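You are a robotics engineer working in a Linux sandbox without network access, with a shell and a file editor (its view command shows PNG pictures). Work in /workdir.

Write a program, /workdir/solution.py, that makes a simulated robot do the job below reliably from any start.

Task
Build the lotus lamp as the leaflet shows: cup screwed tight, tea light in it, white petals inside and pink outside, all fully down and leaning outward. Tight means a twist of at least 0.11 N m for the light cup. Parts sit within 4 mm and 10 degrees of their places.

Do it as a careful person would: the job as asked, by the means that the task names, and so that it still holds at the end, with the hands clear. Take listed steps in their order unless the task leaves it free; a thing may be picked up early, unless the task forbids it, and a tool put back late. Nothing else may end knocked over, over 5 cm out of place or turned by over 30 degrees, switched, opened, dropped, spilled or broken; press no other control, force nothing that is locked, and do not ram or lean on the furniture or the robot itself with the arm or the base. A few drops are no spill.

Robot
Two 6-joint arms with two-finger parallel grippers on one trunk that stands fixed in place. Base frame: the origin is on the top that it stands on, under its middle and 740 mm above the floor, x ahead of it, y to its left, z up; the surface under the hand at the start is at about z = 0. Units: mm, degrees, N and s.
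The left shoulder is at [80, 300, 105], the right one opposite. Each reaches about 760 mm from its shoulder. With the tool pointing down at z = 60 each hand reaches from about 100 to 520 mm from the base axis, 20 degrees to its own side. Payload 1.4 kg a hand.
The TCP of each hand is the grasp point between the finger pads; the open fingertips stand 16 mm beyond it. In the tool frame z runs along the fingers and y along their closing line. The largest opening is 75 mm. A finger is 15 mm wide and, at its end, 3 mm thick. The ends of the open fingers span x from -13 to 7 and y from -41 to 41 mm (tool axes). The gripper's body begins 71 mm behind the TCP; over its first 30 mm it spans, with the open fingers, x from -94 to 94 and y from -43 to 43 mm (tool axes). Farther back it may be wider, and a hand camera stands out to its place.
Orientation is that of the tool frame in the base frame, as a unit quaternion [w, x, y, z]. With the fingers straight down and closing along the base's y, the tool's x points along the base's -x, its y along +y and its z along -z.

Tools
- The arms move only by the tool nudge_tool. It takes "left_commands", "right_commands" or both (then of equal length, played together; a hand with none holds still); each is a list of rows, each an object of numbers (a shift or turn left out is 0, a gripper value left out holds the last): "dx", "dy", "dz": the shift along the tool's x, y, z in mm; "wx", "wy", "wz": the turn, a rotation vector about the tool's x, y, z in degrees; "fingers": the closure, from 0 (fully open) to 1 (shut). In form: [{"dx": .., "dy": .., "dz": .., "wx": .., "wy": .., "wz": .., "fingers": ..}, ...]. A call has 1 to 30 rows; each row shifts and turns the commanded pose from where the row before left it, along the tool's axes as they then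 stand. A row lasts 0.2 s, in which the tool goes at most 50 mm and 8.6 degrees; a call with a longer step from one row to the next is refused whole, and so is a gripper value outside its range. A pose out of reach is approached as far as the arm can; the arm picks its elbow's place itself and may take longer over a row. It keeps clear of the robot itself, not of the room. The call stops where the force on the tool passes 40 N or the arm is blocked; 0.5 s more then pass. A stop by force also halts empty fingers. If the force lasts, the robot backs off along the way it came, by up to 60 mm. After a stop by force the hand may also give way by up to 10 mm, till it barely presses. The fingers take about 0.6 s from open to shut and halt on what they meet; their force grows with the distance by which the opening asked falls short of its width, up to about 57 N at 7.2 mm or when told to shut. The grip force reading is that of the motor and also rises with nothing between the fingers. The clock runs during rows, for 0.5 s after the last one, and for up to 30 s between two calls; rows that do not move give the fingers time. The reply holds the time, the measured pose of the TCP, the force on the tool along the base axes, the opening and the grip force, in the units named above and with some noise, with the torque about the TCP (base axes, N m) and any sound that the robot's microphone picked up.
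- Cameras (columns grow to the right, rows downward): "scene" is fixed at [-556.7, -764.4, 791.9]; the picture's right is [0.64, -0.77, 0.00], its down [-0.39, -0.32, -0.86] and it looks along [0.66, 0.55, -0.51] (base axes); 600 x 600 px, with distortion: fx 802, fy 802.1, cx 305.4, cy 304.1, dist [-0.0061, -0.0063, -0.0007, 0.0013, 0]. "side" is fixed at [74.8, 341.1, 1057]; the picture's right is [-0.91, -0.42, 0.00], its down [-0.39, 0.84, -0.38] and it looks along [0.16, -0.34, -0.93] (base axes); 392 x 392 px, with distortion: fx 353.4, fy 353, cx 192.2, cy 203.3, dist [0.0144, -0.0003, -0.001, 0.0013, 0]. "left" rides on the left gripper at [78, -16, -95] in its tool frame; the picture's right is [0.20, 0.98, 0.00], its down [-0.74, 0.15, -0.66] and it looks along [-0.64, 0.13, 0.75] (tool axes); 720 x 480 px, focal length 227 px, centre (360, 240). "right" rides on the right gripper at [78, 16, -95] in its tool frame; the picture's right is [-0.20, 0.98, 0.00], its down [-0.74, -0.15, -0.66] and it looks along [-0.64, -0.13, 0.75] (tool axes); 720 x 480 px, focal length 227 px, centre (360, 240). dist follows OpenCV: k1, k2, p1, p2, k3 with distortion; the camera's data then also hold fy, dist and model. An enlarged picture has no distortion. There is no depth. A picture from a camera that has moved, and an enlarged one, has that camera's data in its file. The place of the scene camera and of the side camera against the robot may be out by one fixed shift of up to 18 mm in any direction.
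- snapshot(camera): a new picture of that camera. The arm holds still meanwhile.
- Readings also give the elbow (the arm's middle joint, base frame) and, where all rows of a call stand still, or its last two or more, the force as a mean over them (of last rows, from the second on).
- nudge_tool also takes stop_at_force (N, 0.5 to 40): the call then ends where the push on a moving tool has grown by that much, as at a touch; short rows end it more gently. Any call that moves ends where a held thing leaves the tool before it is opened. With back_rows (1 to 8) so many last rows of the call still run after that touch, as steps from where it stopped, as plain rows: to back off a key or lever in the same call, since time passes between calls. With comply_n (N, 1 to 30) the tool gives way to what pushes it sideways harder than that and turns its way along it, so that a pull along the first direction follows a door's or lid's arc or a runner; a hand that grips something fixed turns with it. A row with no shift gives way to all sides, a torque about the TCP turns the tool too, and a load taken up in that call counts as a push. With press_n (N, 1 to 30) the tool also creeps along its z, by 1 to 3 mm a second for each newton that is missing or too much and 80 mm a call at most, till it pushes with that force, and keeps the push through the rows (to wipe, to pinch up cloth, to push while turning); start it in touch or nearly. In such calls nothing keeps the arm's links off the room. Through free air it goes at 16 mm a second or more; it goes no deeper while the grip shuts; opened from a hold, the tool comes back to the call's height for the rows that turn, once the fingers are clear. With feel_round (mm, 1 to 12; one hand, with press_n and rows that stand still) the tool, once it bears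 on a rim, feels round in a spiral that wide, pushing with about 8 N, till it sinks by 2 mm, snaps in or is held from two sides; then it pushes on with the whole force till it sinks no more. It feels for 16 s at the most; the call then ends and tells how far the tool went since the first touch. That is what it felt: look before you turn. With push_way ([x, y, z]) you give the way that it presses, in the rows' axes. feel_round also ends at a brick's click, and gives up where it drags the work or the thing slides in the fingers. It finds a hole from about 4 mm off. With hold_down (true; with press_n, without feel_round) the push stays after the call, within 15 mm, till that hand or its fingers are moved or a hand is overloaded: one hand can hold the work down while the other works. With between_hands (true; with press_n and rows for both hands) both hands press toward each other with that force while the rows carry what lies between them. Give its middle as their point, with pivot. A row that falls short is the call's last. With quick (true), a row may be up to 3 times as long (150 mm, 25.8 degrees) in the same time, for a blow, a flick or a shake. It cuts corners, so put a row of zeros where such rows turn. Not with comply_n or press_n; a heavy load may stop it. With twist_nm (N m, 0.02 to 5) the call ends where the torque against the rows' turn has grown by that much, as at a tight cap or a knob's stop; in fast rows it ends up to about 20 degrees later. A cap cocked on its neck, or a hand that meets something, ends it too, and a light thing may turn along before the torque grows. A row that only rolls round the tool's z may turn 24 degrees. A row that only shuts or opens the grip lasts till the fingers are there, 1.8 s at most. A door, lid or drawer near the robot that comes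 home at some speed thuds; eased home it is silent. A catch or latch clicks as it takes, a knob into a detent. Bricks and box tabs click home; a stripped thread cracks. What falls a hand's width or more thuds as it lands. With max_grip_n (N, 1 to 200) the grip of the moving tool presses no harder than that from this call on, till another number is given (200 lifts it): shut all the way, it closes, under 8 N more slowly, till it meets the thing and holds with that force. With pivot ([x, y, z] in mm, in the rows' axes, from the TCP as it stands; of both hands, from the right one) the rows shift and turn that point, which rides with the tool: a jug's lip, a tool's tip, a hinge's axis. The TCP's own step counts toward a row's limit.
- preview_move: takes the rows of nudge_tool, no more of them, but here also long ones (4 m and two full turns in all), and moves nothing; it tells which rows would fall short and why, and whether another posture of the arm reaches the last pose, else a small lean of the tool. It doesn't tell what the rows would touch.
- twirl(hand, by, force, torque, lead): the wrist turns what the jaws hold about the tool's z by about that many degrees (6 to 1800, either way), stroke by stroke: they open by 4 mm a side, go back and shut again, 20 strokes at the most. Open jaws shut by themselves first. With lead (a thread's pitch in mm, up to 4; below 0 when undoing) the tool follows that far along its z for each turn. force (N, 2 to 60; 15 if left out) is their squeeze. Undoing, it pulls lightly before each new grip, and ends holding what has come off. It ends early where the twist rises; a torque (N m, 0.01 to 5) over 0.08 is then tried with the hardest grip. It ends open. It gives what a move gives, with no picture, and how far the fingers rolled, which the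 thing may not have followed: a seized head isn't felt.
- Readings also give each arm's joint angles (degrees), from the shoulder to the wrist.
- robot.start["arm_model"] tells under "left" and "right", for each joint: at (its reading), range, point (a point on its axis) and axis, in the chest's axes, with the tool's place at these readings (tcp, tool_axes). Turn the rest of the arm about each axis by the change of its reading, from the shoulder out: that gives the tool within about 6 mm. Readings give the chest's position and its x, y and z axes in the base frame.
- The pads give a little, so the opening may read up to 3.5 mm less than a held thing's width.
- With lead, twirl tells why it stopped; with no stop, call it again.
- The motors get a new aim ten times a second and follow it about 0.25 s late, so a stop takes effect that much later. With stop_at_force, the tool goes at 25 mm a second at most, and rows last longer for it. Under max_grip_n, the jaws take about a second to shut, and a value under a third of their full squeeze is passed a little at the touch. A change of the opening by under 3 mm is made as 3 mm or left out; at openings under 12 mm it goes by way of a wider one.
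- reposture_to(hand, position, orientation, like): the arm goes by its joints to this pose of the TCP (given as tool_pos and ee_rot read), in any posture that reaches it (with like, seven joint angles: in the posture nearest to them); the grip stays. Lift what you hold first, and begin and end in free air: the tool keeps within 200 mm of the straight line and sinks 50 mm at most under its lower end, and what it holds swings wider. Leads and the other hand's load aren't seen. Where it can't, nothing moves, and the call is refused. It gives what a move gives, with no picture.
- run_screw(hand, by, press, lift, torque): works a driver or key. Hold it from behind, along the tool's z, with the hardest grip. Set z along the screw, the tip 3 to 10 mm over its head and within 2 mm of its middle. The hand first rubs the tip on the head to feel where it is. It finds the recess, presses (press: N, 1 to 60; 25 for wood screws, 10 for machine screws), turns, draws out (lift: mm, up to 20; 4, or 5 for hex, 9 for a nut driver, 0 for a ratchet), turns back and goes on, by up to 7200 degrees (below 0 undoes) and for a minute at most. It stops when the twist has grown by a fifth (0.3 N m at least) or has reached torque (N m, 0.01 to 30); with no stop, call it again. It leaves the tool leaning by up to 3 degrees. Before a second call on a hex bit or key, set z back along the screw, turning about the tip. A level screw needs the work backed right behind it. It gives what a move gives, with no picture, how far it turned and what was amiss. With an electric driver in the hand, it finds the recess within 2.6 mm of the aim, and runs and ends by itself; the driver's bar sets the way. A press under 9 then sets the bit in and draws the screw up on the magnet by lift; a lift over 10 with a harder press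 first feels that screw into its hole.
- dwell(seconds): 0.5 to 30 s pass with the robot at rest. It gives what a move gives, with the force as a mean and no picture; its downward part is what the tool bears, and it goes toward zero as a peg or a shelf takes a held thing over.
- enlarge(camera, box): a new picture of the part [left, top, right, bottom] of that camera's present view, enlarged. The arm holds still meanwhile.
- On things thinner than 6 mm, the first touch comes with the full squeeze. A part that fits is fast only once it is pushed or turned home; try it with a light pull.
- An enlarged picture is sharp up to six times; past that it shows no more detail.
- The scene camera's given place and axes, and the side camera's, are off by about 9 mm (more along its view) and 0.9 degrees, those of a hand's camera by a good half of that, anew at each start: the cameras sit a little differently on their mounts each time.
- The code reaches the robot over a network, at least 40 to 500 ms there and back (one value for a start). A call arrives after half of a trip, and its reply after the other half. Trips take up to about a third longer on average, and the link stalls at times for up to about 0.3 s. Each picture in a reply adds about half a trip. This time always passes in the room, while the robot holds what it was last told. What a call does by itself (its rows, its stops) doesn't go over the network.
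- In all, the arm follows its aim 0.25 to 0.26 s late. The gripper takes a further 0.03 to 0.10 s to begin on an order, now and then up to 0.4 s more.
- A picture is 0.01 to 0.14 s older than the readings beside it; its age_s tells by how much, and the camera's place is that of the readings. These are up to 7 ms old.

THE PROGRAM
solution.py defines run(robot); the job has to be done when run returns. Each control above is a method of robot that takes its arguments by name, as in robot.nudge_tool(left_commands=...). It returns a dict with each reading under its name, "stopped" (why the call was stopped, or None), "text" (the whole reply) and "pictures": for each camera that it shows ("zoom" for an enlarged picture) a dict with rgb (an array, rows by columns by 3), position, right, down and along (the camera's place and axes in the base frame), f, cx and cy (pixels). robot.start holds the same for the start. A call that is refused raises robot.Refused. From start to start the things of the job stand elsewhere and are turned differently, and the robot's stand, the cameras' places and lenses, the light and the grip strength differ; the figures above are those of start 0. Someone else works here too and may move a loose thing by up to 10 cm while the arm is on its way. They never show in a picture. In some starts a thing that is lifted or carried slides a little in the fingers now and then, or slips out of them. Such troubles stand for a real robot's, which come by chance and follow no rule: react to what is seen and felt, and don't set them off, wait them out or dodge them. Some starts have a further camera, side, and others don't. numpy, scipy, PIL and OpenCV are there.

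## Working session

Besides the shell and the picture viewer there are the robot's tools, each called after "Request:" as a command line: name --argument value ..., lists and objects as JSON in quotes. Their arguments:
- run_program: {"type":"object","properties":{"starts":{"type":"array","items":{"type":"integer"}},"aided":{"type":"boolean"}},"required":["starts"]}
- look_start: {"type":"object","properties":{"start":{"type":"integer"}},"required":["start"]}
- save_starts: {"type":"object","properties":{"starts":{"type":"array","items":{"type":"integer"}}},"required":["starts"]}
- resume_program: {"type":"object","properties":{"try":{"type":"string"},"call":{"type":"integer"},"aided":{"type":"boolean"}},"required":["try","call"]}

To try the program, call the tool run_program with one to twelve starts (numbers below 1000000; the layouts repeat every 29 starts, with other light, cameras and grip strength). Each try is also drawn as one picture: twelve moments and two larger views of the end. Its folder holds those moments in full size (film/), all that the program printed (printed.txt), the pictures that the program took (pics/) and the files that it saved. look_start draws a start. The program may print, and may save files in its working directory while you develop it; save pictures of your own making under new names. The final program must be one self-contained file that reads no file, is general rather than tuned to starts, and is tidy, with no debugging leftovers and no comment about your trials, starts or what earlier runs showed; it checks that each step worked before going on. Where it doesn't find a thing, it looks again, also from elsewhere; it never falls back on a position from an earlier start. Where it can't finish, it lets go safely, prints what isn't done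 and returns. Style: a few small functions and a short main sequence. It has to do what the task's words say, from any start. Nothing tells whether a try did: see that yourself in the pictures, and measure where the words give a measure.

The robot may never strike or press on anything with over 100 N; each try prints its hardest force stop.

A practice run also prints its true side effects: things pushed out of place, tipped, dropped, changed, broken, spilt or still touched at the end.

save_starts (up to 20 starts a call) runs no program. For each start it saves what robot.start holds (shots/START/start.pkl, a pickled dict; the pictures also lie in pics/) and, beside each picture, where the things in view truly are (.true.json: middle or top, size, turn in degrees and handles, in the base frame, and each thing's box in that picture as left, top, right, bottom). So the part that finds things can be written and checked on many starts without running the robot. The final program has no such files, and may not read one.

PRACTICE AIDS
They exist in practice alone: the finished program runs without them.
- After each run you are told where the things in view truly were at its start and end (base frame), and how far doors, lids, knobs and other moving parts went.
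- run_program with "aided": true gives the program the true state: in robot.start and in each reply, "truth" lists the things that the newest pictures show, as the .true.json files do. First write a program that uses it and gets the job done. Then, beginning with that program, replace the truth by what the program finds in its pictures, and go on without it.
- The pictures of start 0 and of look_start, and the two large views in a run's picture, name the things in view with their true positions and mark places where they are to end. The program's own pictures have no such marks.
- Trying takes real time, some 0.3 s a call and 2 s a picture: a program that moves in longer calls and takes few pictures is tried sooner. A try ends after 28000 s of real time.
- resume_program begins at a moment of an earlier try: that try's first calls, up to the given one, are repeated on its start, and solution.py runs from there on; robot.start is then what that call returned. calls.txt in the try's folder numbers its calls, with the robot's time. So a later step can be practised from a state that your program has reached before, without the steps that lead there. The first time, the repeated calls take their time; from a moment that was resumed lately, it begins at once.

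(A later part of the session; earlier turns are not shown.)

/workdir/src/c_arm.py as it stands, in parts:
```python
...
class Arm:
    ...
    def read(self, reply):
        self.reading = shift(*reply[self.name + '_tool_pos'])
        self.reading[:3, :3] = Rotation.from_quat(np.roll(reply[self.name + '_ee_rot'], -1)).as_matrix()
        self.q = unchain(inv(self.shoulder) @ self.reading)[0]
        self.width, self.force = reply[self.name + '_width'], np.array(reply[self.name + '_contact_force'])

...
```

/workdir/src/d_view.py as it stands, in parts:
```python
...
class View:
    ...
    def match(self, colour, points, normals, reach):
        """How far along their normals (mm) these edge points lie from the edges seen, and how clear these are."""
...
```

```bash
cd /workdir; cat runs/043_start100/notes.txt | cut -c1-220
```

```text
#0 t0 build
#0 t0 calibrate
#38 t79 survey
#73 t139   base [425.  93. -15.] ['pink petal@[233, 461, 15]', 'pink petal@[520, 410, 13]', 'pink petal@[245, 148, 12]', 'pink petal@[146, 382, 14]', 'pink petal@[467, 326, 12]', 'tea light@[176, 293, 29]', 'white petal@
#73 t139 fit_part cup
#73 t139 remeasure left cup@[113, 52, 16]
#78 t168   best_fit cup [76, 78] share 0.72 n 253 moved 1.3/0
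#78 t168 seize left cup wall
#85 t181   width 44.9 of 45.6 slid [-0.2 -0.   1.1 -0.   0.4  0. ]
#86 t183 seat left 0
#88 t188 sight_load left True
#93 t196   best_fit cup [89, 91, 93] share 0.50 n 124 moved 0.5/0
#93 t196   seen [ -1.7   2.5  20.9   0.   -0.6 134.9] believed [ -2.2   2.1  21.1   0.4  -0.2 134.9] true centre - seen [ 0.3 -0.7  0.1] tilt 1
#96 t201 sight_load left False
#98 t201   best_fit cup [97, 98] share 0.55 n 98 moved 0.8/1
#98 t201   seen [  0.2  -0.3   4.4  -1.1   0.9 134.9] believed [ -0.2   0.2   3.7   0.5  -0.1 134.9] true centre - seen [-0.1  0.  -0.4] tilt 0
#101 t205 tighten
#162 t370   turned 1090
#162 t370 fit_part tea light
#162 t370 remeasure left tea light@[176, 293, 29]
#166 t377   best_fit tea light [164, 166] share 0.99 n 167 moved 3.2/0
#166 t377 seize left tea light wall
#174 t389   width 36.8 of 38.0 slid [ 0.5  0.   0.2  0.  -0.  -0. ]
#175 t390 seat left 0
#177 t395 sight_load left True
#182 t401   best_fit tea light [178, 180, 182] share 0.81 n 140 moved 2.8/0
#182 t401   seen [-2.5  0.2 18.8  0.2 -0.1 46.3] believed [-2.3 -0.7 21.5  0.4  0.2 46.4] true centre - seen [-0.4 -1.   0.2] tilt 0
#187 t408 sight_load left False
#189 t408   best_fit tea light [188, 189] share 0.41 n 48 moved 3.8/4
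#189 t408   seen [-2.8  2.5  0.2  3.7 -0.  44.7] believed [-0.5  0.4  3.4  0.1  0.1 44.7] true centre - seen [ 1.6 -2.4  2.8] tilt 0
#190 t411 sight_load left True
#196 t421   best_fit tea light [191, 194, 196] share 0.63 n 107 moved 1.3/1
#196 t421   seen [-1.1  0.2 22.9 -0.4  1.4 44.8] believed [-0.3  1.  21.7  0.1  0.1 44.7] true centre - seen [-0.1 -1.7 -0.9] tilt 0
#201 t428 sight_load left False
#203 t428   best_fit tea light [202, 203] share 0.62 n 55 moved 7.5/4
#203 t428   seen [-0.5  0.4 11.9  3.7  0.2 45.1] believed [-0.4  0.1  4.4 -0.1  0.1 45. ] true centre - seen [-1.1  0.6 -8.8] tilt 1
#204 t431 sight_load left True
#209 t435   best_fit tea light [205, 207, 209] share 0.65 n 120 moved 1.0/2
#209 t435   seen [ 1.5 -0.6 20.9 -2.5 -0.8 45. ] believed [ 0.2  0.4 21.6 -0.2 -0.1 45.1] true centre - seen [-0.6 -1.1 -0.8] tilt 1
#214 t442 sight_load left False
#216 t442   best_fit tea light [215, 216] share 0.67 n 78 moved 1.7/0
#216 t442   seen [-2.5 -0.9 12.1 -0.8  0.4 45.3] believed [-1.8 -2.3 11.3 -0.9  0.2 45.3] true centre - seen [-0.1 -1.3 -0.1] tilt 1
#217 t445 sight_load left True
#222 t449   best_fit tea light [218, 220, 222] share 0.67 n 124 moved 0.2/1
#222 t449   seen [-1.1 -1.  23.   1.1 -0.4 44.7] believed [-1.2 -1.7 23.1 -0.4  0.  44.9] true centre - seen [-0.3 -1.  -1. ] tilt 1
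#227 t456 sight_load left False
#229 t456   best_fit tea light [228, 229] share 0.54 n 59 moved 2.2/7
#229 t456   seen [-1.3  2.9  2.4  7.3 -0.8 44.8] believed [-0.   1.1  4.1  0.1 -0.2 44.8] true centre - seen [-0.4 -0.5  0.8] tilt 1
#230 t459 seat left 0
#233 t467 sight_load left True
#238 t475   best_fit tea light [234, 236, 238] share 0.65 n 115 moved 1.8/2
#238 t475   seen [-3.3  0.9 21.3 -0.3  1.8 45.3] believed [-2.  -0.1 22.3  0.1  0.3 45.2] true centre - seen [-0.2 -2.1 -0.3] tilt 1
#243 t482 sight_load left False
#245 t482   best_fit tea light [244, 245] share 0.52 n 58 moved 2.6/7
#245 t482   seen [ 0.4 -1.   9.7 -8.   1.5 45. ] believed [-0.1 -0.4  9.7 -0.6  0.1 45.2] true centre - seen [-0.5 -3.3 -2.5] tilt 1
#246 t484 sight_load left True
#251 t493   best_fit tea light [247, 249, 251] share 0.69 n 110 moved 1.0/1
#251 t493   seen [ 1.1 -1.2 24.6 -0.8 -0.5 45.1] believed [ 1.1 -1.4 23.7 -0.2 -0.3 45. ] true centre - seen [-1.3 -1.2 -0.6] tilt 1
#254 t498 sight_load left False
#256 t498   best_fit tea light [255, 256] share 0.53 n 45 moved 7.0/0
#256 t498   seen [-0.3 -0.2 11.2 -0.2  0.7 45.2] believed [ 0.2  0.   4.2 -0.1  0.4 45.1] true centre - seen [-0.6 -1.2 -8.2] tilt 1
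#257 t500 sight_load left True
#262 t505   best_fit tea light [258, 260, 262] share 0.65 n 112 moved 0.3/2
#262 t505   seen [ 1.7 -1.4 21.6 -2.  -0.1 45.2] believed [ 1.5 -0.5 21.8 -0.1 -0.1 45.1] true centre - seen [-0.9 -1.2 -0.6] tilt 1
#267 t512 sight_load left False
#269 t512   best_fit tea light [268, 269] share 0.49 n 54 moved 3.9/14
#269 t512   seen [-2.   3.2  4.2 14.1 -0.8 45.2] believed [-0.7  0.8  5.6  0.1  0.  45.1] true centre - seen [-0.5  0.6  0.4] tilt 3
#270 t515 sight_load left True
#275 t519   best_fit tea light [271, 273, 275] share 0.72 n 105 moved 0.7/2
#275 t519   seen [ 0.   1.1 23.3  2.2 -0.1 45.3] believed [ 0.9  0.2 23.6  0.1  0.  45.1] true centre - seen [-0.1 -1.3 -1.3] tilt 4
#279 t525 sight_load left False
#281 t525   best_fit tea light [280, 281] share 0.63 n 62 moved 1.1/1
#281 t525   seen [ 0.9 -2.3 12.2 -0.1 -0.5 45.2] believed [ 0.2 -2.7 11.2 -1.1  0.2 45.2] true centre - seen [-0.8 -0.9 -0.2] tilt 1
#282 t528 seat left 0
#285 t534 sight_load left True
#290 t543   best_fit tea light [286, 288, 290] share 0.65 n 98 moved 0.9/1
#290 t543   seen [-1.7 -0.8 22.  -1.  -0.1 45.2] believed [-2.8 -0.1 22.2 -0.1  0.3 45.2] true centre - seen [-0.7 -1.4 -1. ] tilt 1
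#295 t550 sight_load left False
#297 t550   best_fit tea light [296, 297] share 0.86 n 77 moved 1.9/5
#297 t550   seen [-0.3 -0.  11.2  4.6  0.4 45. ] believed [ 0.4 -0.7  9.7 -0.4 -0.1 45.1] true centre - seen [-1.2  0.4 -1.1] tilt 0
#298 t552 sight_load left True
#304 t567   best_fit tea light [299, 302, 304] share 0.70 n 118 moved 1.0/1
#304 t567   seen [-0.8  0.3 20.5  0.7  0.2 45. ] believed [-0.5 -0.8 21.   0.2 -0.1 45.1] true centre - seen [ 0.2 -2.2 -0.5] tilt 1
#309 t574 sight_load left False
#311 t574   best_fit tea light [310, 311] share 0.78 n 80 moved 0.6/0
#311 t574   seen [-1.2 -1.6 10.9 -1.3 -0.4 45.3] believed [-0.7 -1.7 11.1 -1.3 -0.1 45.2] true centre - seen [ 0.4 -2.2  1.1] tilt 1
#312 t576 sight_load left True
#317 t582   best_fit tea light [313, 315, 317] share 0.71 n 119 moved 0.4/4
#317 t582   seen [ 1.4 -3.5 26.5 -4.9 -0.6 44.9] believed [ 1.1 -2.2 26.2 -1.3 -0.4 45. ] true centre - seen [-0.4 -2.3 -0.4] tilt 1
#322 t589 sight_load left False
#324 t589   best_fit tea light [323, 324] share 0.52 n 58 moved 4.2/16
#324 t589   seen [-1.7  3.5  4.1 16.4 -1.4 44.7] believed [-0.4  0.6  5.   0.1  0.  45. ] true centre - seen [-0.9  1.2  0.8] tilt 4
#325 t591 sight_load left True
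#331 t605   best_fit tea light [326, 329, 331] share 0.69 n 125 moved 1.6/1
#331 t605   seen [-0.5  0.8 22.7  0.9 -1.2 44.7] believed [ 0.7 -0.1 23.2  0.  -0.2 44.9] true centre - seen [ 0.4 -2.5 -0.7] tilt 4
#335 t611 sight_load left False
#337 t611   best_fit tea light [336, 337] share 0.80 n 86 moved 0.8/1
#337 t611   seen [-3.3  0.9 11.1  0.   1.1 45. ] believed [-2.6  0.7 10.3 -1.  -0.  45.1] true centre - seen [ 0.  -1.9 -0.1] tilt 2
#338 t613 seat left 0
#341 t622 sight_load left True
#346 t628   best_fit tea light [342, 344, 346] share 0.60 n 98 moved 1.6/3
#346 t628   seen [-3.2 -2.2 22.1  1.8  1.6 44.9] believed [-3.3 -1.6 22.2 -0.5  0.5 45. ] true centre - seen [-0.7 -1.4 -1.1] tilt 3
#350 t634 sight_load left False
#352 t634   best_fit tea light [351, 352] share 0.46 n 53 moved 5.3/11
#352 t634   seen [ -0.3  -0.4   7.  -12.2   0.8  44.9] believed [ 0.3 -0.5  6.2 -0.5 -0.2 45. ] true centre - seen [ 1.1 -5.3 -0.5] tilt 0
#355 t638 fit_part white petal
#355 t638 remeasure right white petal@[340, -244, 30]
#360 t655   best_fit white petal [358, 360] share 0.97 n 209 moved 1.5/3
#360 t655   best_fit white petal [358, 360] share 0.78 n 121 moved 1.6/1
#360 t655 seize right white petal blade
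#367 t670   width 45.6 of 47.5 slid [-0.6  0.   0.7  0.  -0.   0. ]
#368 t672 seat right 2
#370 t679 sight_load right True
#375 t686   best_fit white petal [371, 373, 375] share 0.71 n 129 moved 2.3/2
#375 t686   seen [-3.2  3.6 25.1 -2.2  0.7  0.2] believed [-3.9  3.  25.4 -0.4  0.6  0.3] true centre - seen [-0.1 -0.8 -0.4] tilt 1
#377 t690 sight_load right False
#379 t690   best_fit white petal [378, 379] share 0.68 n 75 moved 3.5/2
#379 t690   seen [-0.7  4.7 19.7 -1.5 -0.7 -0.6] believed [-0.7  6.8 16.   0.3 -0.3  0.5] true centre - seen [-0.2 -1.2 -0.1] tilt 1
#380 t692 sight_load right True
#385 t696   best_fit white petal [381, 383, 385] share 0.69 n 133 moved 2.7/5
#385 t696   seen [-0.5  4.2 31.7 -2.3 -1.4 -4. ] believed [-0.7  5.2 29.   0.1 -0.2  0.5] true centre - seen [ 0.3 -1.9 -1. ] tilt 1
#389 t703 sight_load right False
#391 t703   best_fit white petal [390, 391] share 0.56 n 61 moved 3.0/14
#391 t703   seen [  0.7 -11.9  10.8 -13.7  -1.6  -0.4] believed [-0.4 -0.2 10.7 -0.2  0.3  0.2] true centre - seen [-0.1 -1.   2.1] tilt 2
#392 t705 sight_load right True
#397 t713   best_fit white petal [393, 395, 397] share 0.85 n 132 moved 1.5/2
#397 t713   seen [ 0.  -0.1 29.8  1.   0.   1.3] believed [ 0.6  0.3 30.3 -0.1 -0.1  0.2] true centre - seen [ 0.3 -0.6 -0.7] tilt 2
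#401 t719 sight_load right False
#403 t719   best_fit white petal [402, 403] share 0.59 n 54 moved 1.4/4
#403 t719   seen [ 1.6 -2.6 14.6 -2.5 -1.5  2.2] believed [-0.4 -0.1 12.9  0.1  0.  -0. ] true centre - seen [-0.7 -0.3 -2.9] tilt 1
#404 t721 sight_load right True
#409 t728   best_fit white petal [405, 407, 409] share 0.87 n 130 moved 1.8/1
#409 t728   seen [ 2.5  0.4 34.5  0.9 -0.8  1. ] believed [ 1.6  1.4 34.6  0.2 -0.8 -0.1] true centre - seen [ 0.4 -0.3 -1.3] tilt 1
#411 t732 sight_load right False
#413 t732   best_fit white petal [412, 413] share 0.51 n 60 moved 9.6/7
#413 t732   seen [-5.2 -8.9  5.9 -5.9  1.9 -2.1] believed [-0.1 -0.8 13.6  0.3 -0.3 -0.1] true centre - seen [2.6 3.4 6.6] tilt 1
#414 t735 seat right 2
#417 t741 sight_load right True
#422 t748   best_fit white petal [418, 420, 422] share 0.77 n 134 moved 2.0/1
#422 t748   seen [-4.3  3.2 24.8 -1.2  0.7  1.2] believed [-3.3  3.2 26.1 -0.3  0.6  0.6] true centre - seen [-0.  -1.2 -0.3] tilt 1
#427 t756 sight_load right False
#429 t756   best_fit white petal [428, 429] share 0.72 n 76 moved 2.0/2
#429 t756   seen [ 1.5  1.2 19.7 -0.2 -1.  -2.1] believed [ 0.9  1.4 17.6  0.4 -0.3  0.1] true centre - seen [-0.5 -0.7 -0.3] tilt 1
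#430 t758 sight_load right True
#435 t768   best_fit white petal [431, 433, 435] share 0.82 n 137 moved 2.4/3
#435 t768   seen [ 1.5  1.8 36.2  0.7 -0.5 -2.6] believed [ 2.1  0.4 34.1  0.5 -0.5 -0.1] true centre - seen [-0.2 -1.2 -1. ] tilt 1
#440 t776 sight_load right False
#442 t776   best_fit white petal [441, 442] share 0.51 n 52 moved 0.5/2
#442 t776   seen [-3.   0.7 11.   0.7  1.7 -1.3] believed [-1.3 -0.2 11.2  0.2 -0.  -0.1] true centre - seen [ 0.1 -1.9 -1.8] tilt 1
#443 t778 sight_load right True
#448 t785   best_fit white petal [444, 446, 448] share 0.84 n 123 moved 1.3/2
#448 t785   seen [ 1.5 -0.4 31.3 -0.6 -0.5  1.5] believed [ 0.1 -0.2 31.6  0.2 -0.5 -0.1] true centre - seen [-0.1 -0.8 -0.9] tilt 1
#452 t791 sight_load right False
#454 t791   best_fit white petal [453, 454] share 0.59 n 61 moved 3.8/14
#454 t791   seen [ -8.  -10.5  11.1 -12.1   6.1  -4.7] believed [-0.9  0.2 11.7  0.2  0.2 -0.2] true centre - seen [ 0.8 -0.3  2.5] tilt 2
#455 t793 sight_load right True
#460 t804   best_fit white petal [456, 458, 460] share 0.85 n 129 moved 1.5/1
#460 t804   seen [ 2.3  0.1 32.4  1.  -0.7  0.8] believed [ 3.   0.5 32.5  0.2 -0.5 -0.2] true centre - seen [-0.1 -0.6 -1.2] tilt 2
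#463 t808 sight_load right False
#465 t808   best_fit white petal [464, 465] share 0.62 n 62 moved 4.4/4
#465 t808   seen [ 0.5  0.1 19.1 -4.  -0.5 -0.4] believed [-0.6  0.5 15.7  0.3 -0.5 -0.3] true centre - seen [-0.9 -4.2 -4. ] tilt 1
#466 t811 seat right 2
#469 t819 sight_load right True
#474 t824   best_fit white petal [470, 472, 474] share 0.78 n 125 moved 1.7/4
#474 t824   seen [-4.5 -1.1 23.1 -1.5  0.3 -3.1] believed [-3.6 -0.2 24.6 -1.   0.6  0.5] true centre - seen [ 0.2 -1.4 -0.6] tilt 1
#479 t831 sight_load right False
#481 t831   best_fit white petal [480, 481] share 0.88 n 60 moved 2.9/6
#481 t831   seen [-0.3  2.5 20.2 -3.  -2.  -3.2] believed [-1.9  6.4 16.7  1.6  0.4  0.4] true centre - seen [ 0.7 -0.8 -1.3] tilt 3
#482 t834 sight_load right True
#487 t841   best_fit white petal [483, 485, 487] share 0.87 n 109 moved 2.1/6
#487 t841   seen [-0.1 -2.1 28.6 -3.4 -1.4 -3.1] believed [-1.   2.6 26.5  0.5  0.8  0.2] true centre - seen [-0.3 -0.1 -1.6] tilt 4
#488 t843 seat right 1
#491 t853 sight_load right True
#496 t862   best_fit white petal [492, 494, 496] share 0.80 n 116 moved 1.9/1
#496 t862   seen [-2.7 -2.4 26.8 -1.7 -1.   0.1] believed [-3.2 -3.  27.5 -0.6 -0.6  0.7] true centre - seen [ 0.7 -1.  -0.2] tilt 1
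#499 t868 sight_load right False
#501 t868   best_fit white petal [500, 501] share 0.79 n 69 moved 3.0/6
#501 t868   seen [-0.  -3.9 14.5 -4.1 -2.2 -1.8] believed [-1.5  3.2 14.9  0.9 -0.3  0.3] true centre - seen [0.  2.  1.7] tilt 3
#502 t870 sight_load right True
#507 t877   best_fit white petal [503, 505, 507] share 0.72 n 106 moved 1.1/5
#507 t877   seen [ 1.6 -2.3 31.5 -3.4 -2.1 -2.5] believed [ 0.4  2.2 30.8  0.5 -0.3  0.3] true centre - seen [ 0.1 -0.1 -0.6] tilt 3
#512 t885 sight_load right False
#514 t885   best_fit white petal [513, 514] share 0.80 n 65 moved 1.9/3
#514 t885   seen [ 0.4  4.6 20.  -0.  -1.5  2.3] believed [ 0.6  6.4 19.   1.5 -0.1 -0.2] true centre - seen [ 1.7 -0.7 -0.7] tilt 0
#515 t887 sight_load right True
#520 t892   best_fit white petal [516, 518, 520] share 0.82 n 109 moved 1.3/2
#520 t892   seen [ 0.8  0.8 29.9 -1.1  0.2 -1.6] believed [ 0.4  2.9 30.5  0.6  0.1  0.2] true centre - seen [-0.4  0.  -0.4] tilt 1
#525 t899 sight_load right False
#527 t899   best_fit white petal [526, 527] share 0.58 n 51 moved 1.9/6
#527 t899   seen [ 4.8 -2.7 15.1 -1.1 -5.9 -1.2] believed [ 0.4 -0.2 13.3  0.3 -0.1  0. ] true centre - seen [-0.   0.7 -2.4] tilt 0
#528 t901 sight_load right True
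#533 t906   best_fit white petal [529, 531, 533] share 0.74 n 108 moved 2.3/1
#533 t906   seen [ 0.9  1.2 28.7  1.1  0.9 -0.4] believed [-0.4  1.1 29.6  0.7 -0.1 -0. ] true centre - seen [-1.1 -0.  -0.6] tilt 1
#538 t914 sight_load right False
#540 t914   best_fit white petal [539, 540] share 0.49 n 45 moved 3.9/6
#540 t914   seen [ 4.9 -4.1 14.3 -3.2 -3.5 -3. ] believed [-0.7  1.2 12.8 -0.   0.1 -0.2] true centre - seen [-4.9  2.3 -1.3] tilt 3
#541 t917 seat right 1
#544 t922 sight_load right True
#549 t930   best_fit white petal [545, 547, 549] share 0.78 n 119 moved 1.7/2
#549 t930   seen [-2.8 -4.2 25.  -1.8 -1.8 -0.6] believed [-2.5 -2.5 24.9 -0.6 -0.2  0.5] true centre - seen [-0.3 -0.4 -1.4] tilt 3
#554 t938 sight_load right False
#556 t938   best_fit white petal [555, 556] share 0.60 n 61 moved 2.2/3
#556 t938   seen [ 2.  -2.1 16.9 -2.  -2.5  0.9] believed [-0.3 -0.9 14.4 -0.   0.2 -0. ] true centre - seen [-0.9 -0.2 -2.2] tilt 1
#557 t940 sight_load right True
#562 t947   best_fit white petal [558, 560, 562] share 0.73 n 103 moved 1.2/5
#562 t947   seen [ 0.3  0.7 30.9  1.2 -0.5 -4.3] believed [-0.5  0.7 31.2  0.2  0.1  0. ] true centre - seen [-1.4  0.8 -0.8] tilt 1
#565 t953 sight_load right False
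#567 t953   best_fit white petal [566, 567] share 0.45 n 60 moved 6.8/7
#567 t953   seen [ 2.9 -9.1 13.  -5.3  1.4  3.4] believed [-0.9  1.2 12.5  0.3  0.2  0.2] true centre - seen [-4.6  6.3 -0.6] tilt 3
#568 t955 sight_load right True
#573 t965   best_fit white petal [569, 571, 573] share 0.77 n 127 moved 3.2/5
#573 t965   seen [ 1.1  2.5 28.2 -0.  -3.3 -3. ] believed [-2.2 -0.4 29.7 -0.3  0.4  0.7] true centre - seen [-2.4  0.4 -0.9] tilt 4
#578 t972 sight_load right False
#580 t972   best_fit white petal [579, 580] share 0.69 n 68 moved 4.4/4
#580 t972   seen [-0.4 -3.5 14.6 -2.8 -1.7  2.1] believed [-0.4  2.2 17.2  0.8  0.   0.2] true centre - seen [-0.1  2.6  2.2] tilt 3
#581 t976 sight_load right True
#583 t983 !!!! sight_load the white petal slipped out of the fingers ['sight_load:160', 'close_views:27', 'travel:190', 'follow:29', 'follow:107', 'rows:113', 'command:99']
#583 t983 clear_hands
#586 t994 build
#586 t994 inspect
#594 t1008   shown tea light 0.71
#594 t1008   shown white petal 0.1
#594 t1008   shown white petal 0.61
#594 t1008   shown white petal 0.03
#594 t1008   shown white petal 0.02
#594 t1008   shown white petal 0.12
#594 t1008   shown pink petal 0.03
#594 t1008   shown pink petal 0.02
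#594 t1008   shown pink petal 0.02
#594 t1008   shown pink petal 0.04
#594 t1008   shown pink petal 0.03
#594 t1008   filled [('c', 0), ('t', 0)]
#594 t1008 survey
#628 t1063   base [427.  93. -17.] ['pink petal@[246, 147, 15]', 'pink petal@[519, 410, 15]', 'pink petal@[232, 461, 15]', 'pink petal@[145, 381, 15]', 'pink petal@[466, 326, 16]', 'white petal@[136, -195, 12]', 'white p
#628 t1063 fit_part white petal
#628 t1063 remeasure right white petal@[277, -256, 14]
#632 t1082   best_fit white petal [630, 632] share 0.93 n 208 moved 4.7/2
#632 t1082 seize right white petal tab
#639 t1094   width 17.0 of 18.0 slid [-0.3  0.   0.9  0.   0.3  0. ]
#640 t1095 hand_over right blade
#645 t1107   best_fit white petal [643, 645] share 0.94 n 134 moved 1.0/2
#645 t1107 time limit
```

```bash
cd /workdir; cat > dev/sn.py <<'E'
import sys,re
for f in sys.argv[1:]:
    print('=====',f)
    L=open(f).read().split('\n'); bf=''
    for l in L:
        m=re.match(r'#(\d+) t(\d+) (.*)',l)
        if not m: continue
        n,t,r=m.groups()
        if r.startswith('sight_load'): kind=r.split()[-1][0]; continue
        if 'best_fit' in r: bf=re.sub(r'.*share','sh',r); continue
        if 'shown' in r or 'base [' in r: continue
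        r=re.sub(r'\s+',' ',r).replace('[ ','[').replace(' ]',']')
        if r.startswith(' seen'):
            v=[np_ for np_ in re.findall(r'\[([^\]]*)\]',r)]
            print(n,kind,'S',v[0],'| B',' '.join(v[1].split()[:3]),'| T-S',v[2] if len(v)>2 else '',bf.split(' moved')[0])
        else: print(n,'t'+t,r[:150])
E
python dev/sn.py runs/043_start103/notes.txt runs/043_start101/notes.txt
```

```text
===== runs/043_start103/notes.txt
0 t0 build
0 t0 calibrate
40 t85 survey
74 t140 fit_part cup
74 t140 remeasure right cup@[169, -88, 18]
78 t160 seize right cup wall
85 t171  width 44.5 of 45.6 slid [-0. 0. 0.7 0. 0.2 0.]
86 t173 seat right 0
93 T S -2.3 -1.1 20.5 1. 0.8 179.8 | B -1.3 -1.1 19.9 | T-S -0. 0.6 -0.5 sh 0.45 n 99
99 F S 0.9 0.1 4.7 2.4 0.4 -180. | B -1.4 -0.1 4.1 | T-S -0.5 0. -0.7 sh 0.37 n 41
102 t196 tighten
158 t359  turned 1058
158 t359 fit_part tea light
158 t359 remeasure right tea light@[162, 27, 28]
162 t368 seize right tea light wall
169 t380  width 36.7 of 38.0 slid [-0.2 -0. 0.8 0. -0. 0.]
170 t381 seat right 0
177 T S 0.5 -2.7 22. -6.5 -0.5 3. | B -1. -1.9 21.4 | T-S 0.3 -0.6 -1.8 sh 0.77 n 106
184 F S -0.5 0.4 11. 1.2 0.1 0.2 | B 0.4 -1.4 6.9 | T-S 0.3 -1.3 -6. sh 0.63 n 55
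190 T S 0.2 4.3 25.4 12.5 0. -0.1 | B 0.1 1.5 24.9 | T-S -0. 2. -1.9 sh 0.80 n 98
197 F S 1.3 6.5 -4.2 -7.1 -0.1 0.2 | B 1.5 0.2 3.9 | T-S -1.1 -7.9 5.4 sh 0.51 n 42
203 T S 0.3 -0.1 23.4 -4.9 0.4 0.2 | B 2.3 1. 23.8 | T-S -0.3 -0.4 -1.3 sh 0.84 n 111
210 F S 0.2 -0.8 11.1 -1.4 0.3 0.1 | B 0.8 -0.2 4.2 | T-S 0.3 -0.6 -9.1 sh 0.72 n 63
216 T S 0.7 1. 23.4 3.1 0.1 0.1 | B -1. 0.7 23.4 | T-S 0.1 0.9 -1.4 sh 0.72 n 119
223 F S 0.5 -0.7 5.8 -14.9 -0.4 -0.1 | B 1.3 1.2 5.6 | T-S -0.3 -3.7 -1. sh 0.57 n 68
226 t456 fit_part white petal
226 t456 remeasure right white petal@[431, -377, 13]
231 t473 seize right white petal blade
238 t485  width 43.7 of 46.5 slid [-0.6 0. 0.3 0. -0. -0.]
239 t486 seat right 0
246 T S 0.4 1. 30.3 -0. -0.2 2.7 | B -0.5 0.3 31.9 | T-S 0.2 -0.5 -0. sh 0.89 n 162
253 F S 1.9 0.1 13.8 -0.3 0. -0.3 | B 1.2 0.4 14.1 | T-S -1.4 -0.6 0.6 sh 0.87 n 106
256 t512 fit_part white petal
256 t512 remeasure right white petal@[271, -355, 18]
261 t528 seize right white petal blade
267 t539  width 43.7 of 46.5 slid [-0.3 0. 0. 0. 0.2 0.]
268 t540 seat right 3
276 T S -2.2 -1.1 34.3 0.3 -1.6 -1.1 | B -2.5 0.3 32.9 | T-S -0.1 0.1 -1. sh 0.65 n 107
283 F S -0.5 0.5 16.7 1.7 0.8 -2.1 | B 0.7 1.3 12.8 | T-S -0.9 0.8 -4.6 sh 0.69 n 78
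289 T S -0.2 -0.1 29.3 -0.7 -0.3 -0.7 | B 0.1 0.3 30. | T-S -0.2 0.4 0.1 sh 0.66 n 115
296 F S 3.7 -1.5 19.6 -1.1 -2.6 2.6 | B 3.3 -1.9 18.9 | T-S 1.4 -0.2 -0.1 sh 0.55 n 57
302 T S 1. 1.5 27. 1.1 0.9 -0.1 | B 1.4 -0.3 27.8 | T-S -0.2 0.4 0.1 sh 0.62 n 107
309 F S -1.2 0.3 19.8 -2. 2. 7.9 | B -0.5 1.4 15.5 | T-S -0.4 -1. -4.1 sh 0.60 n 53
315 T S 2. -0.8 29.3 -1.4 -0.9 0.3 | B 2.5 0.5 30.1 | T-S 0.4 -0.3 0.2 sh 0.61 n 101
322 F S -1.3 0.4 19.8 -4.2 3.5 7.7 | B -0.3 0.3 14.8 | T-S -0.4 -3.9 -4.6 sh 0.53 n 43
323 t623 seat right 3
331 T S -0.9 0.2 32.4 0. 0.2 1.7 | B -1.3 0.3 31.6 | T-S 0.6 -0.3 -1.1 sh 0.80 n 96
337 F S -0.3 0.2 19.7 -3.6 4.2 -3.7 | B -0.2 1.8 11.7 | T-S -4.1 -3. -7.6 sh 0.71 n 39
343 T S 1.2 -1.4 29.4 0.5 0. -2.7 | B 1. -1.4 30.3 | T-S 0. -0.2 -0.2 sh 0.71 n 115
350 F S -0.9 0. 19.7 -0.5 2.8 5.3 | B -0.1 1.5 13.3 | T-S -0.9 -0.5 -6.3 sh 0.61 n 54
356 T S 2.3 -1.1 29.9 -1. -0.9 2.1 | B 2.4 -1.7 30.4 | T-S 0.4 -0.7 -0.4 sh 0.73 n 106
362 F S -1.8 -0.2 19.3 2.3 3.6 4.1 | B -0.6 0.6 13.7 | T-S -0.8 0.8 -7.3 sh 0.58 n 45
368 T S -1.3 -0.5 29.6 1.8 1.1 -1.7 | B -0.5 0.1 30.5 | T-S -0.2 -0.2 -0.6 sh 0.66 n 131
375 F S 2.2 3. 20. 4.7 -2.8 1.1 | B 0.6 0.3 15.3 | T-S -0.3 0.7 -6.3 sh 0.68 n 70
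376 t701 seat right 3
384 T S -0.9 0.1 33.9 0.3 -0.9 0. | B -1.8 -0.7 33.7 | T-S 0.2 -0. -0.6 sh 0.69 n 120
389 F S -0.3 -0.8 16.6 3. 2.6 -1.8 | B 0.8 -1.4 14.6 | T-S -2.5 2.1 -2.7 sh 0.57 n 63
395 T S -1.3 0.9 29.9 1.4 0.5 -1.8 | B 0.1 -0.8 30.9 | T-S 0.2 0.2 0.2 sh 0.68 n 132
402 F S -4.5 -10.9 15.5 -17.5 3.9 -8.9 | B 0.1 -0.4 11.1 | T-S -1.5 -2.2 0.9 sh 0.50 n 51
408 T S 0.1 -0.8 28.5 -1.7 -0.1 2.2 | B 0.8 -0.5 28.5 | T-S -0.1 -0.6 0.1 sh 0.67 n 95
415 F S -2.3 -1.7 17.8 1.2 3.9 3.8 | B -0.5 -2.5 13.3 | T-S -0.6 1.5 -4.6 sh 0.71 n 61
421 T S -1.4 0.8 28.9 2.4 0.4 -0.8 | B -1.1 -0.8 29.8 | T-S -0.5 -0.1 0. sh 0.65 n 115
428 F S -1.2 -3.1 17.7 -0.8 -1. -1.2 | B -0.3 -5. 18.7 | T-S 0.5 -0.8 1.8 sh 0.75 n 85
429 t773 seat right 3
437 T S -2.9 -0.1 34. 0.6 0.3 0.5 | B -3.4 0.1 33. | T-S -0.7 0.3 -1.8 sh 0.55 n 98
444 F S -2.4 5.4 19. 6.6 0.8 -2.2 | B -0.2 -2.5 15.1 | T-S 0.1 -0.2 -5.5 sh 0.63 n 69
450 T S -1.5 0.4 29.2 -1.1 -1.4 1. | B -1.8 -0.3 29.3 | T-S 1.2 -0.5 -0.7 sh 0.60 n 86
456 F S -2.1 0.2 12.3 0.6 2.1 -1.8 | B -1.7 0.1 12.1 | T-S 0.8 -0.7 -1.1 sh 0.51 n 59
459 t819 fit_part white petal
459 t819 remeasure right white petal@[476, -197, 10]
464 t835 seize right white petal tab
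471 t848  width 17.2 of 18.0 slid [0.4 -0. 0.5 0. 0.2 0.]
472 t850 hand_over right blade
477 t860 seize left white petal blade
485 t875  width 42.2 of 46.5 slid [-0.4 0. -0.5 0. -0. 0.]
487 t878 seat left 2
495 T S 4.1 4. 32.8 0.8 -1.2 -0.7 | B 1.4 3.4 31.6 | T-S -1.2 -0.3 -1.6 sh 0.71 n 130
500 F S 0.1 0.3 19.4 7.6 0.6 -8.1 | B 0. -6.2 19.4 | T-S -1.3 2.2 -1. sh 0.58 n 70
506 T S 0.9 3.2 30.5 5.3 -0.5 -0.7 | B 0.8 -2.9 31.4 | T-S -0.6 0.5 -0.9 sh 0.73 n 115
512 F S 0.4 -1.5 14.7 -2.1 -0. -4.9 | B 0. -0.2 13.9 | T-S -2.2 -0.5 -1. sh 0.62 n 77
515 t923 fit_part white petal
515 t923 remeasure right white petal@[165, -220, 12]
520 t941 seize right white petal tab
526 t951  width 17.2 of 18.0 slid [-0.1 0. -0.9 0. -0.1 0.]
527 t952 hand_over right blade
532 t962 seize left white petal blade
540 t978  width 42.2 of 46.5 slid [-0.3 0. -0.8 -0. -0. 0.]
542 t981 seat left 4
550 T S 2.3 -3.9 31.1 -5.5 -3.4 -2.3 | B -1.5 -2.6 31.3 | T-S -0.2 -2.7 0.4 sh 0.64 n 122
555 F S 0.7 -3.3 16.9 -1.6 -0.5 1.2 | B -0. 0.6 14. | T-S -0.8 -1.4 -2.3 sh 0.60 n 73
561 T S -2.1 1.8 34. 4.3 1.2 -2.4 | B -1.3 1.5 32.3 | T-S -0.3 -0.9 -1.3 sh 0.71 n 115
568 F S 1.4 -1. 19.6 -12.5 -1.9 -2.2 | B -1. 11.1 16.4 | T-S -0.7 -2.3 -0.1 sh 0.70 n 81
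574 T S 2.5 -11. 32.2 -11.7 -1.3 -1.9 | B 0. 0.3 28.6 | T-S -2.1 -0.2 -2. sh 0.53 n 84
581 F S 1.9 -0.3 20.2 -6.9 -1.7 -0. | B 0.4 8. 18.4 | T-S -1. -1. -1.4 sh 0.63 n 62
587 T S 2. -8.4 33.1 -8.7 0. 7.2 | B 2.4 0.3 32.8 | T-S 0.1 0.8 0.2 sh 0.68 n 127
592 F S 0.1 -6.3 15.1 -8.1 -0.2 -2.6 | B -0.4 0.8 11.2 | T-S -0.4 0.1 -2. sh 0.72 n 56
593 t1058 seat left 4
601 T S 1.6 -1.9 32.9 -2.5 -0. 0.5 | B -0.1 0.4 33.1 | T-S 0.3 -1.6 -0.1 sh 0.63 n 87
608 F S -3.6 -2.4 15.9 -4.5 6.4 1.9 | B -0.3 -0.1 13.8 | T-S -1.5 -2.4 -1.4 sh 0.49 n 43
614 T S -3.1 0.4 29.3 1.1 -0.6 1.7 | B -1.9 0.6 29.4 | T-S 1.2 -0.6 -0.2 sh 0.78 n 82
620 F S -3.4 -4.1 15.7 -0.9 2.4 2.4 | B -1.3 0.5 14.7 | T-S 2.3 2.4 -1.2 sh 0.75 n 48
626 T S -2.4 1.9 31.3 6.9 0.7 -0.3 | B -2.9 1.3 30.6 | T-S -0.3 3.8 -1.8 sh 0.66 n 65
631 t1113 time limit
===== runs/043_start101/notes.txt
0 t0 build
0 t0 calibrate
39 t84 survey
73 t139 fit_part cup
73 t139 remeasure left cup@[150, -132, 18]
78 t165 seize left cup wall
85 t175  width 44.2 of 45.6 slid [1.1 0. 0.8 -0. 0.3 0.]
86 t177 seat left 0
93 T S 2.4 2.4 21.7 0. -0.2 0.2 | B 1.7 2.3 21.4 | T-S 0. -0.3 0.3 sh 0.50 n 71
100 F S 0.2 -0.5 4. -1.5 -0.9 0.2 | B 0.6 -0. 3.8 | T-S 0.1 0.1 0. sh 0.50 n 58
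103 t201 tighten
157 t360  turned 1083
157 t360 fit_part tea light
157 t360 remeasure left tea light@[255, -83, 29]
161 t371 seize left tea light wall
168 t386  width 36.8 of 38.0 slid [0.3 0. 0.5 -0. 0.1 -0.]
169 t387 seat left 0
176 T S -2.7 -3. 20.3 -1.8 1.2 3.1 | B -2.3 -1.7 21.6 | T-S -1.7 -1.4 -0.3 sh 0.71 n 132
182 F S 1.9 2.6 3.1 6.3 -6.7 -0.2 | B 0. 0.7 4.1 | T-S 0.7 -0.2 1.2 sh 0.53 n 60
188 T S 1.3 0.9 21.4 1.3 -0.9 -0.1 | B -0.5 0.6 21.4 | T-S -1.3 -1.3 -0.4 sh 0.62 n 120
195 F S -0.9 -1.2 10.7 -1.3 -1.3 0.3 | B -1.5 -1.8 10.5 | T-S -0.8 -1.6 0.3 sh 0.61 n 71
201 T S -1.1 -3.4 23.7 -1.8 2.3 -0.4 | B -0.1 -4. 24.1 | T-S -1.6 -1. 0.3 sh 0.73 n 115
208 F S 1.1 2.7 4.6 0.7 -1.3 -0.1 | B 1.4 1.5 6.9 | T-S -0.6 -2.5 1.4 sh 0.66 n 67
211 t434 fit_part white petal
211 t434 remeasure right white petal@[379, -147, 34]
216 t447 seize right white petal blade
224 t463  width 43.8 of 46.5 slid [0. 0. -0.4 -0. 0.2 0.]
225 t464 seat right 0
232 T S 0.2 -1.3 31.7 -1.7 -1.4 -0.2 | B -2.7 -0.5 30.9 | T-S 0.1 -1.1 -1.1 sh 0.76 n 116
238 F S -2.5 0. 19.9 -2.2 1.2 0.7 | B -0.8 2.9 18.1 | T-S 0.4 -1.5 -1.2 sh 0.67 n 64
244 T S -0.3 -1.4 32.7 -0.6 -1. 2.6 | B -0.9 1.4 32.4 | T-S 0.7 -0.1 -0.2 sh 0.70 n 109
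251 F S -0.5 0.3 19.5 -4.2 -0.7 -0.8 | B -0.5 4.7 17.5 | T-S 1.3 0.2 -0.3 sh 0.64 n 54
257 T S 0.1 -0.4 31.1 -2.1 0. 1.6 | B -0.3 1.6 31.2 | T-S 0.6 0.3 0.5 sh 0.75 n 113
264 F S 6.8 2.4 17.9 2.3 -4.3 1.8 | B 2.1 1.9 17.9 | T-S -0.9 0.2 0.2 sh 0.71 n 56
270 T S 0.1 -5.1 32.3 -7.1 1.5 -2.2 | B 1.9 1.9 31.2 | T-S 1. -1.1 -0.5 sh 0.64 n 100
277 F S -0.4 -0.5 18.8 -2.1 1.8 -2.3 | B -0.4 4.4 17.9 | T-S -1.9 0.9 -0.1 sh 0.64 n 87
278 t535 seat right 1
286 T S -2.1 -2.9 30.6 -4.1 1. -1.9 | B -1.5 3.4 31. | T-S -1.4 0.3 0.5 sh 0.74 n 89
293 F S 0.1 1. 18.4 0.8 0.4 1. | B -0.1 4.6 17.3 | T-S -2.4 2.3 0.7 sh 0.56 n 54
299 T S -2.5 0.2 30.9 -2.7 0.4 0.8 | B -2.5 1.9 29.6 | T-S -1. -1.5 -0.1 sh 0.58 n 63
306 F S 7. 3.7 12.2 -0.5 -3.5 5. | B -0.5 -0.1 16.4 | T-S -5. -5.3 4.3 sh 0.23 n 27
312 T S -1.3 2.1 29.9 2.1 1.1 2. | B -0.8 3.1 29.7 | T-S -0.6 0.1 -1.9 sh 0.56 n 72
317 F S 7.8 -8.8 8.2 -2.8 -1.9 4.2 | B 0.2 -2. 14.1 | T-S -5.9 7. 4.6 sh 0.43 n 52
323 T S 2.3 1.9 29.8 -2.5 1.4 -5.5 | B 1.7 1.6 31.1 | T-S -2.5 -1.7 -0.1 sh 0.71 n 93
329 F S 2.6 -1. 17. 1.8 -0.6 1.4 | B 0.1 4. 18.8 | T-S -6.3 2.4 1.1 sh 0.49 n 42
330 t610 seat right 1
338 T S -5.4 -0.9 31.8 -1.2 -1.3 0.7 | B -4.4 2. 31.2 | T-S -1.2 -1.7 -2.3 sh 0.54 n 84
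345 F S -0. -3.7 17.1 -0.1 -1.2 4.9 | B -0.7 4.1 18.1 | T-S -0.5 5.3 1.2 sh 0.57 n 65
351 T S -1.8 -2.1 29.3 -1.2 0.4 0.7 | B -2.7 0.8 29.2 | T-S -2. -0.1 -1.8 sh 0.61 n 76
358 F S 4.1 -0.4 15.6 -1.7 0.3 0.7 | B 0.7 1.9 18.5 | T-S -6.5 -0.3 2. sh 0.45 n 48
364 T S -1.9 -0.7 32. -1.9 -0.5 1.4 | B -1.5 1. 32.9 | T-S -0.8 -0. -0.4 sh 0.64 n 81
371 F S 2.7 -0.2 16.5 -4. -0.1 0. | B -1.1 3.7 18.3 | T-S -4.9 -1.3 2.6 sh 0.39 n 45
377 T S -1.1 -1.8 29. -1.4 -0.3 -2.5 | B -0.7 1.3 29.6 | T-S -1.6 0.3 -1.5 sh 0.50 n 55
378 t678 hand_over right tab
385 t697 seize left white petal tab
392 t713  width 16.8 of 18.0 slid [-0.7 0. 0.6 -0. 0.1 -0.]
394 t716 hand_over left blade
400 t729 seize right white petal blade
407 t742  width 42.8 of 46.5 slid [-0.7 0. 0.4 0. -0.1 0.]
409 t745 seat right 3
417 T S 3.1 -0. 33.4 1.2 -0.6 -1.4 | B 3.8 -0. 31.8 | T-S -0.4 0.4 -1.3 sh 0.87 n 143
424 F S -1.9 -6.2 20.5 1.2 1.5 -4. | B -1.7 -6.8 18.8 | T-S -1.9 2.1 -2.4 sh 0.75 n 76
430 T S -0.4 -2.9 29.1 1. 0. -1.9 | B -0.1 -3.5 29.7 | T-S -1.1 1.3 -1. sh 0.78 n 108
437 F S -0.2 -0.3 19.2 4. 2. 1.7 | B -0.3 -5.8 18.7 | T-S -1.9 0.2 -0.4 sh 0.69 n 71
443 T S 0.6 5.3 29.1 5.6 -0.4 1.1 | B -0.2 -2.6 30.4 | T-S -0.9 0.3 -0.6 sh 0.85 n 140
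448 F S -1. -0.4 18.8 0.9 3.2 0. | B -1.4 0.6 13.4 | T-S -2.3 2.2 -5.6 sh 0.57 n 56
454 T S -1.6 -0.9 29. -1. -0.6 -0.2 | B -2. -1. 29.8 | T-S -0.5 0.4 -0.6 sh 0.66 n 101
461 F S -1.5 -0.1 18.6 5. 5. 0.9 | B -0.4 -3. 14.5 | T-S -2.7 2.1 -4.8 sh 0.57 n 57
462 t813 !!!! fit_part the white petal cannot be seated as it is held ['fit_part:217']
462 t813 clear_hands
464 t818 lay_down right
469 t831 build
469 t831 inspect
477 t849  filled [('c', 0), ('t', 0)]
477 t849 survey
512 t913 fit_part white petal
512 t913 remeasure right white petal@[192, -348, 16]
516 t934 seize right white petal tab
524 t945  width 17.0 of 18.0 slid [1.2 0. -0.3 -0. 0.1 -0.]
525 t946 hand_over right blade
530 t956 seize left white petal blade
537 t970  width 43.2 of 46.5 slid [1.5 0. 0.1 0. 0.2 -0.]
539 t973 seat left 4
547 T S -0.3 1.3 32.3 -1.3 1.4 0.6 | B 0.4 1.2 30.7 | T-S -0.2 -1.4 -1.8 sh 0.72 n 83
554 F S 7.9 2.8 23.6 0.8 -4.3 2.5 | B 1.1 2.7 17.9 | T-S -3.5 -1.1 -5.3 sh 0.61 n 44
560 T S 0.1 -0.7 31.7 -2.3 0.7 0.5 | B 0.7 3.4 32. | T-S 0. -0.2 0. sh 0.77 n 113
564 F S -8.6 -12. 10.8 -10.8 5.4 -0.1 | B -0. -0.9 14.1 | T-S 3.6 1.7 5.4 sh 0.41 n 50
570 T S 0.4 2.1 29.6 1.2 -2.1 -0.2 | B 2.1 2.4 31.1 | T-S 1.7 -0.2 -0.4 sh 0.65 n 84
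577 F S 0.3 2.6 26.1 -3. -0.5 1.9 | B -0.3 4.4 18.6 | T-S 2.4 -2.6 -7.2 sh 0.64 n 63
583 T S -0. -4.8 27.9 -2.8 1.7 -2.3 | B -0.9 0.6 29.3 | T-S -0.5 2.9 -0. sh 0.77 n 116
588 F S -1. -7.4 12.6 -0.7 -1.3 1.2 | B 0.1 4.4 17.4 | T-S 2.1 11.3 5.8 sh 0.61 n 80
589 t1039 seat left 4
597 T S 0.6 -2. 33.3 -4.9 -1.2 3.3 | B -0.3 0.7 31.1 | T-S 0.9 -0.2 -1. sh 0.75 n 94
601 F S 0.3 -1.1 16. 3. -0.1 -1. | B 1.7 4.2 18.4 | T-S 1.5 7.3 2.8 sh 0.63 n 81
607 T S 1.8 2.5 33.3 0.9 0.4 0.2 | B 1.5 4.6 32.7 | T-S -0.1 0.6 -1.1 sh 0.79 n 81
612 F S -5.3 5.1 10.9 1.9 -1.3 -3.3 | B -0. -0.1 14.4 | T-S 6.4 -2.7 2.2 sh 0.23 n 23
618 T S -0.6 -0.3 27.3 -1.7 0.8 -0.6 | B 0.1 -0.3 28.7 | T-S -0.3 0.7 -0.7 sh 0.58 n 93
625 F S 0.8 -3. 13.3 0.3 -0.8 -0.8 | B 0.3 3. 18.9 | T-S 0.3 5.7 4.9 sh 0.60 n 73
631 T S 2.1 -1.1 32.2 -2. -1.4 1.8 | B 1.4 0.9 32.5 | T-S 0.6 -0.2 -0.6 sh 0.85 n 105
636 t1113 time limit
```

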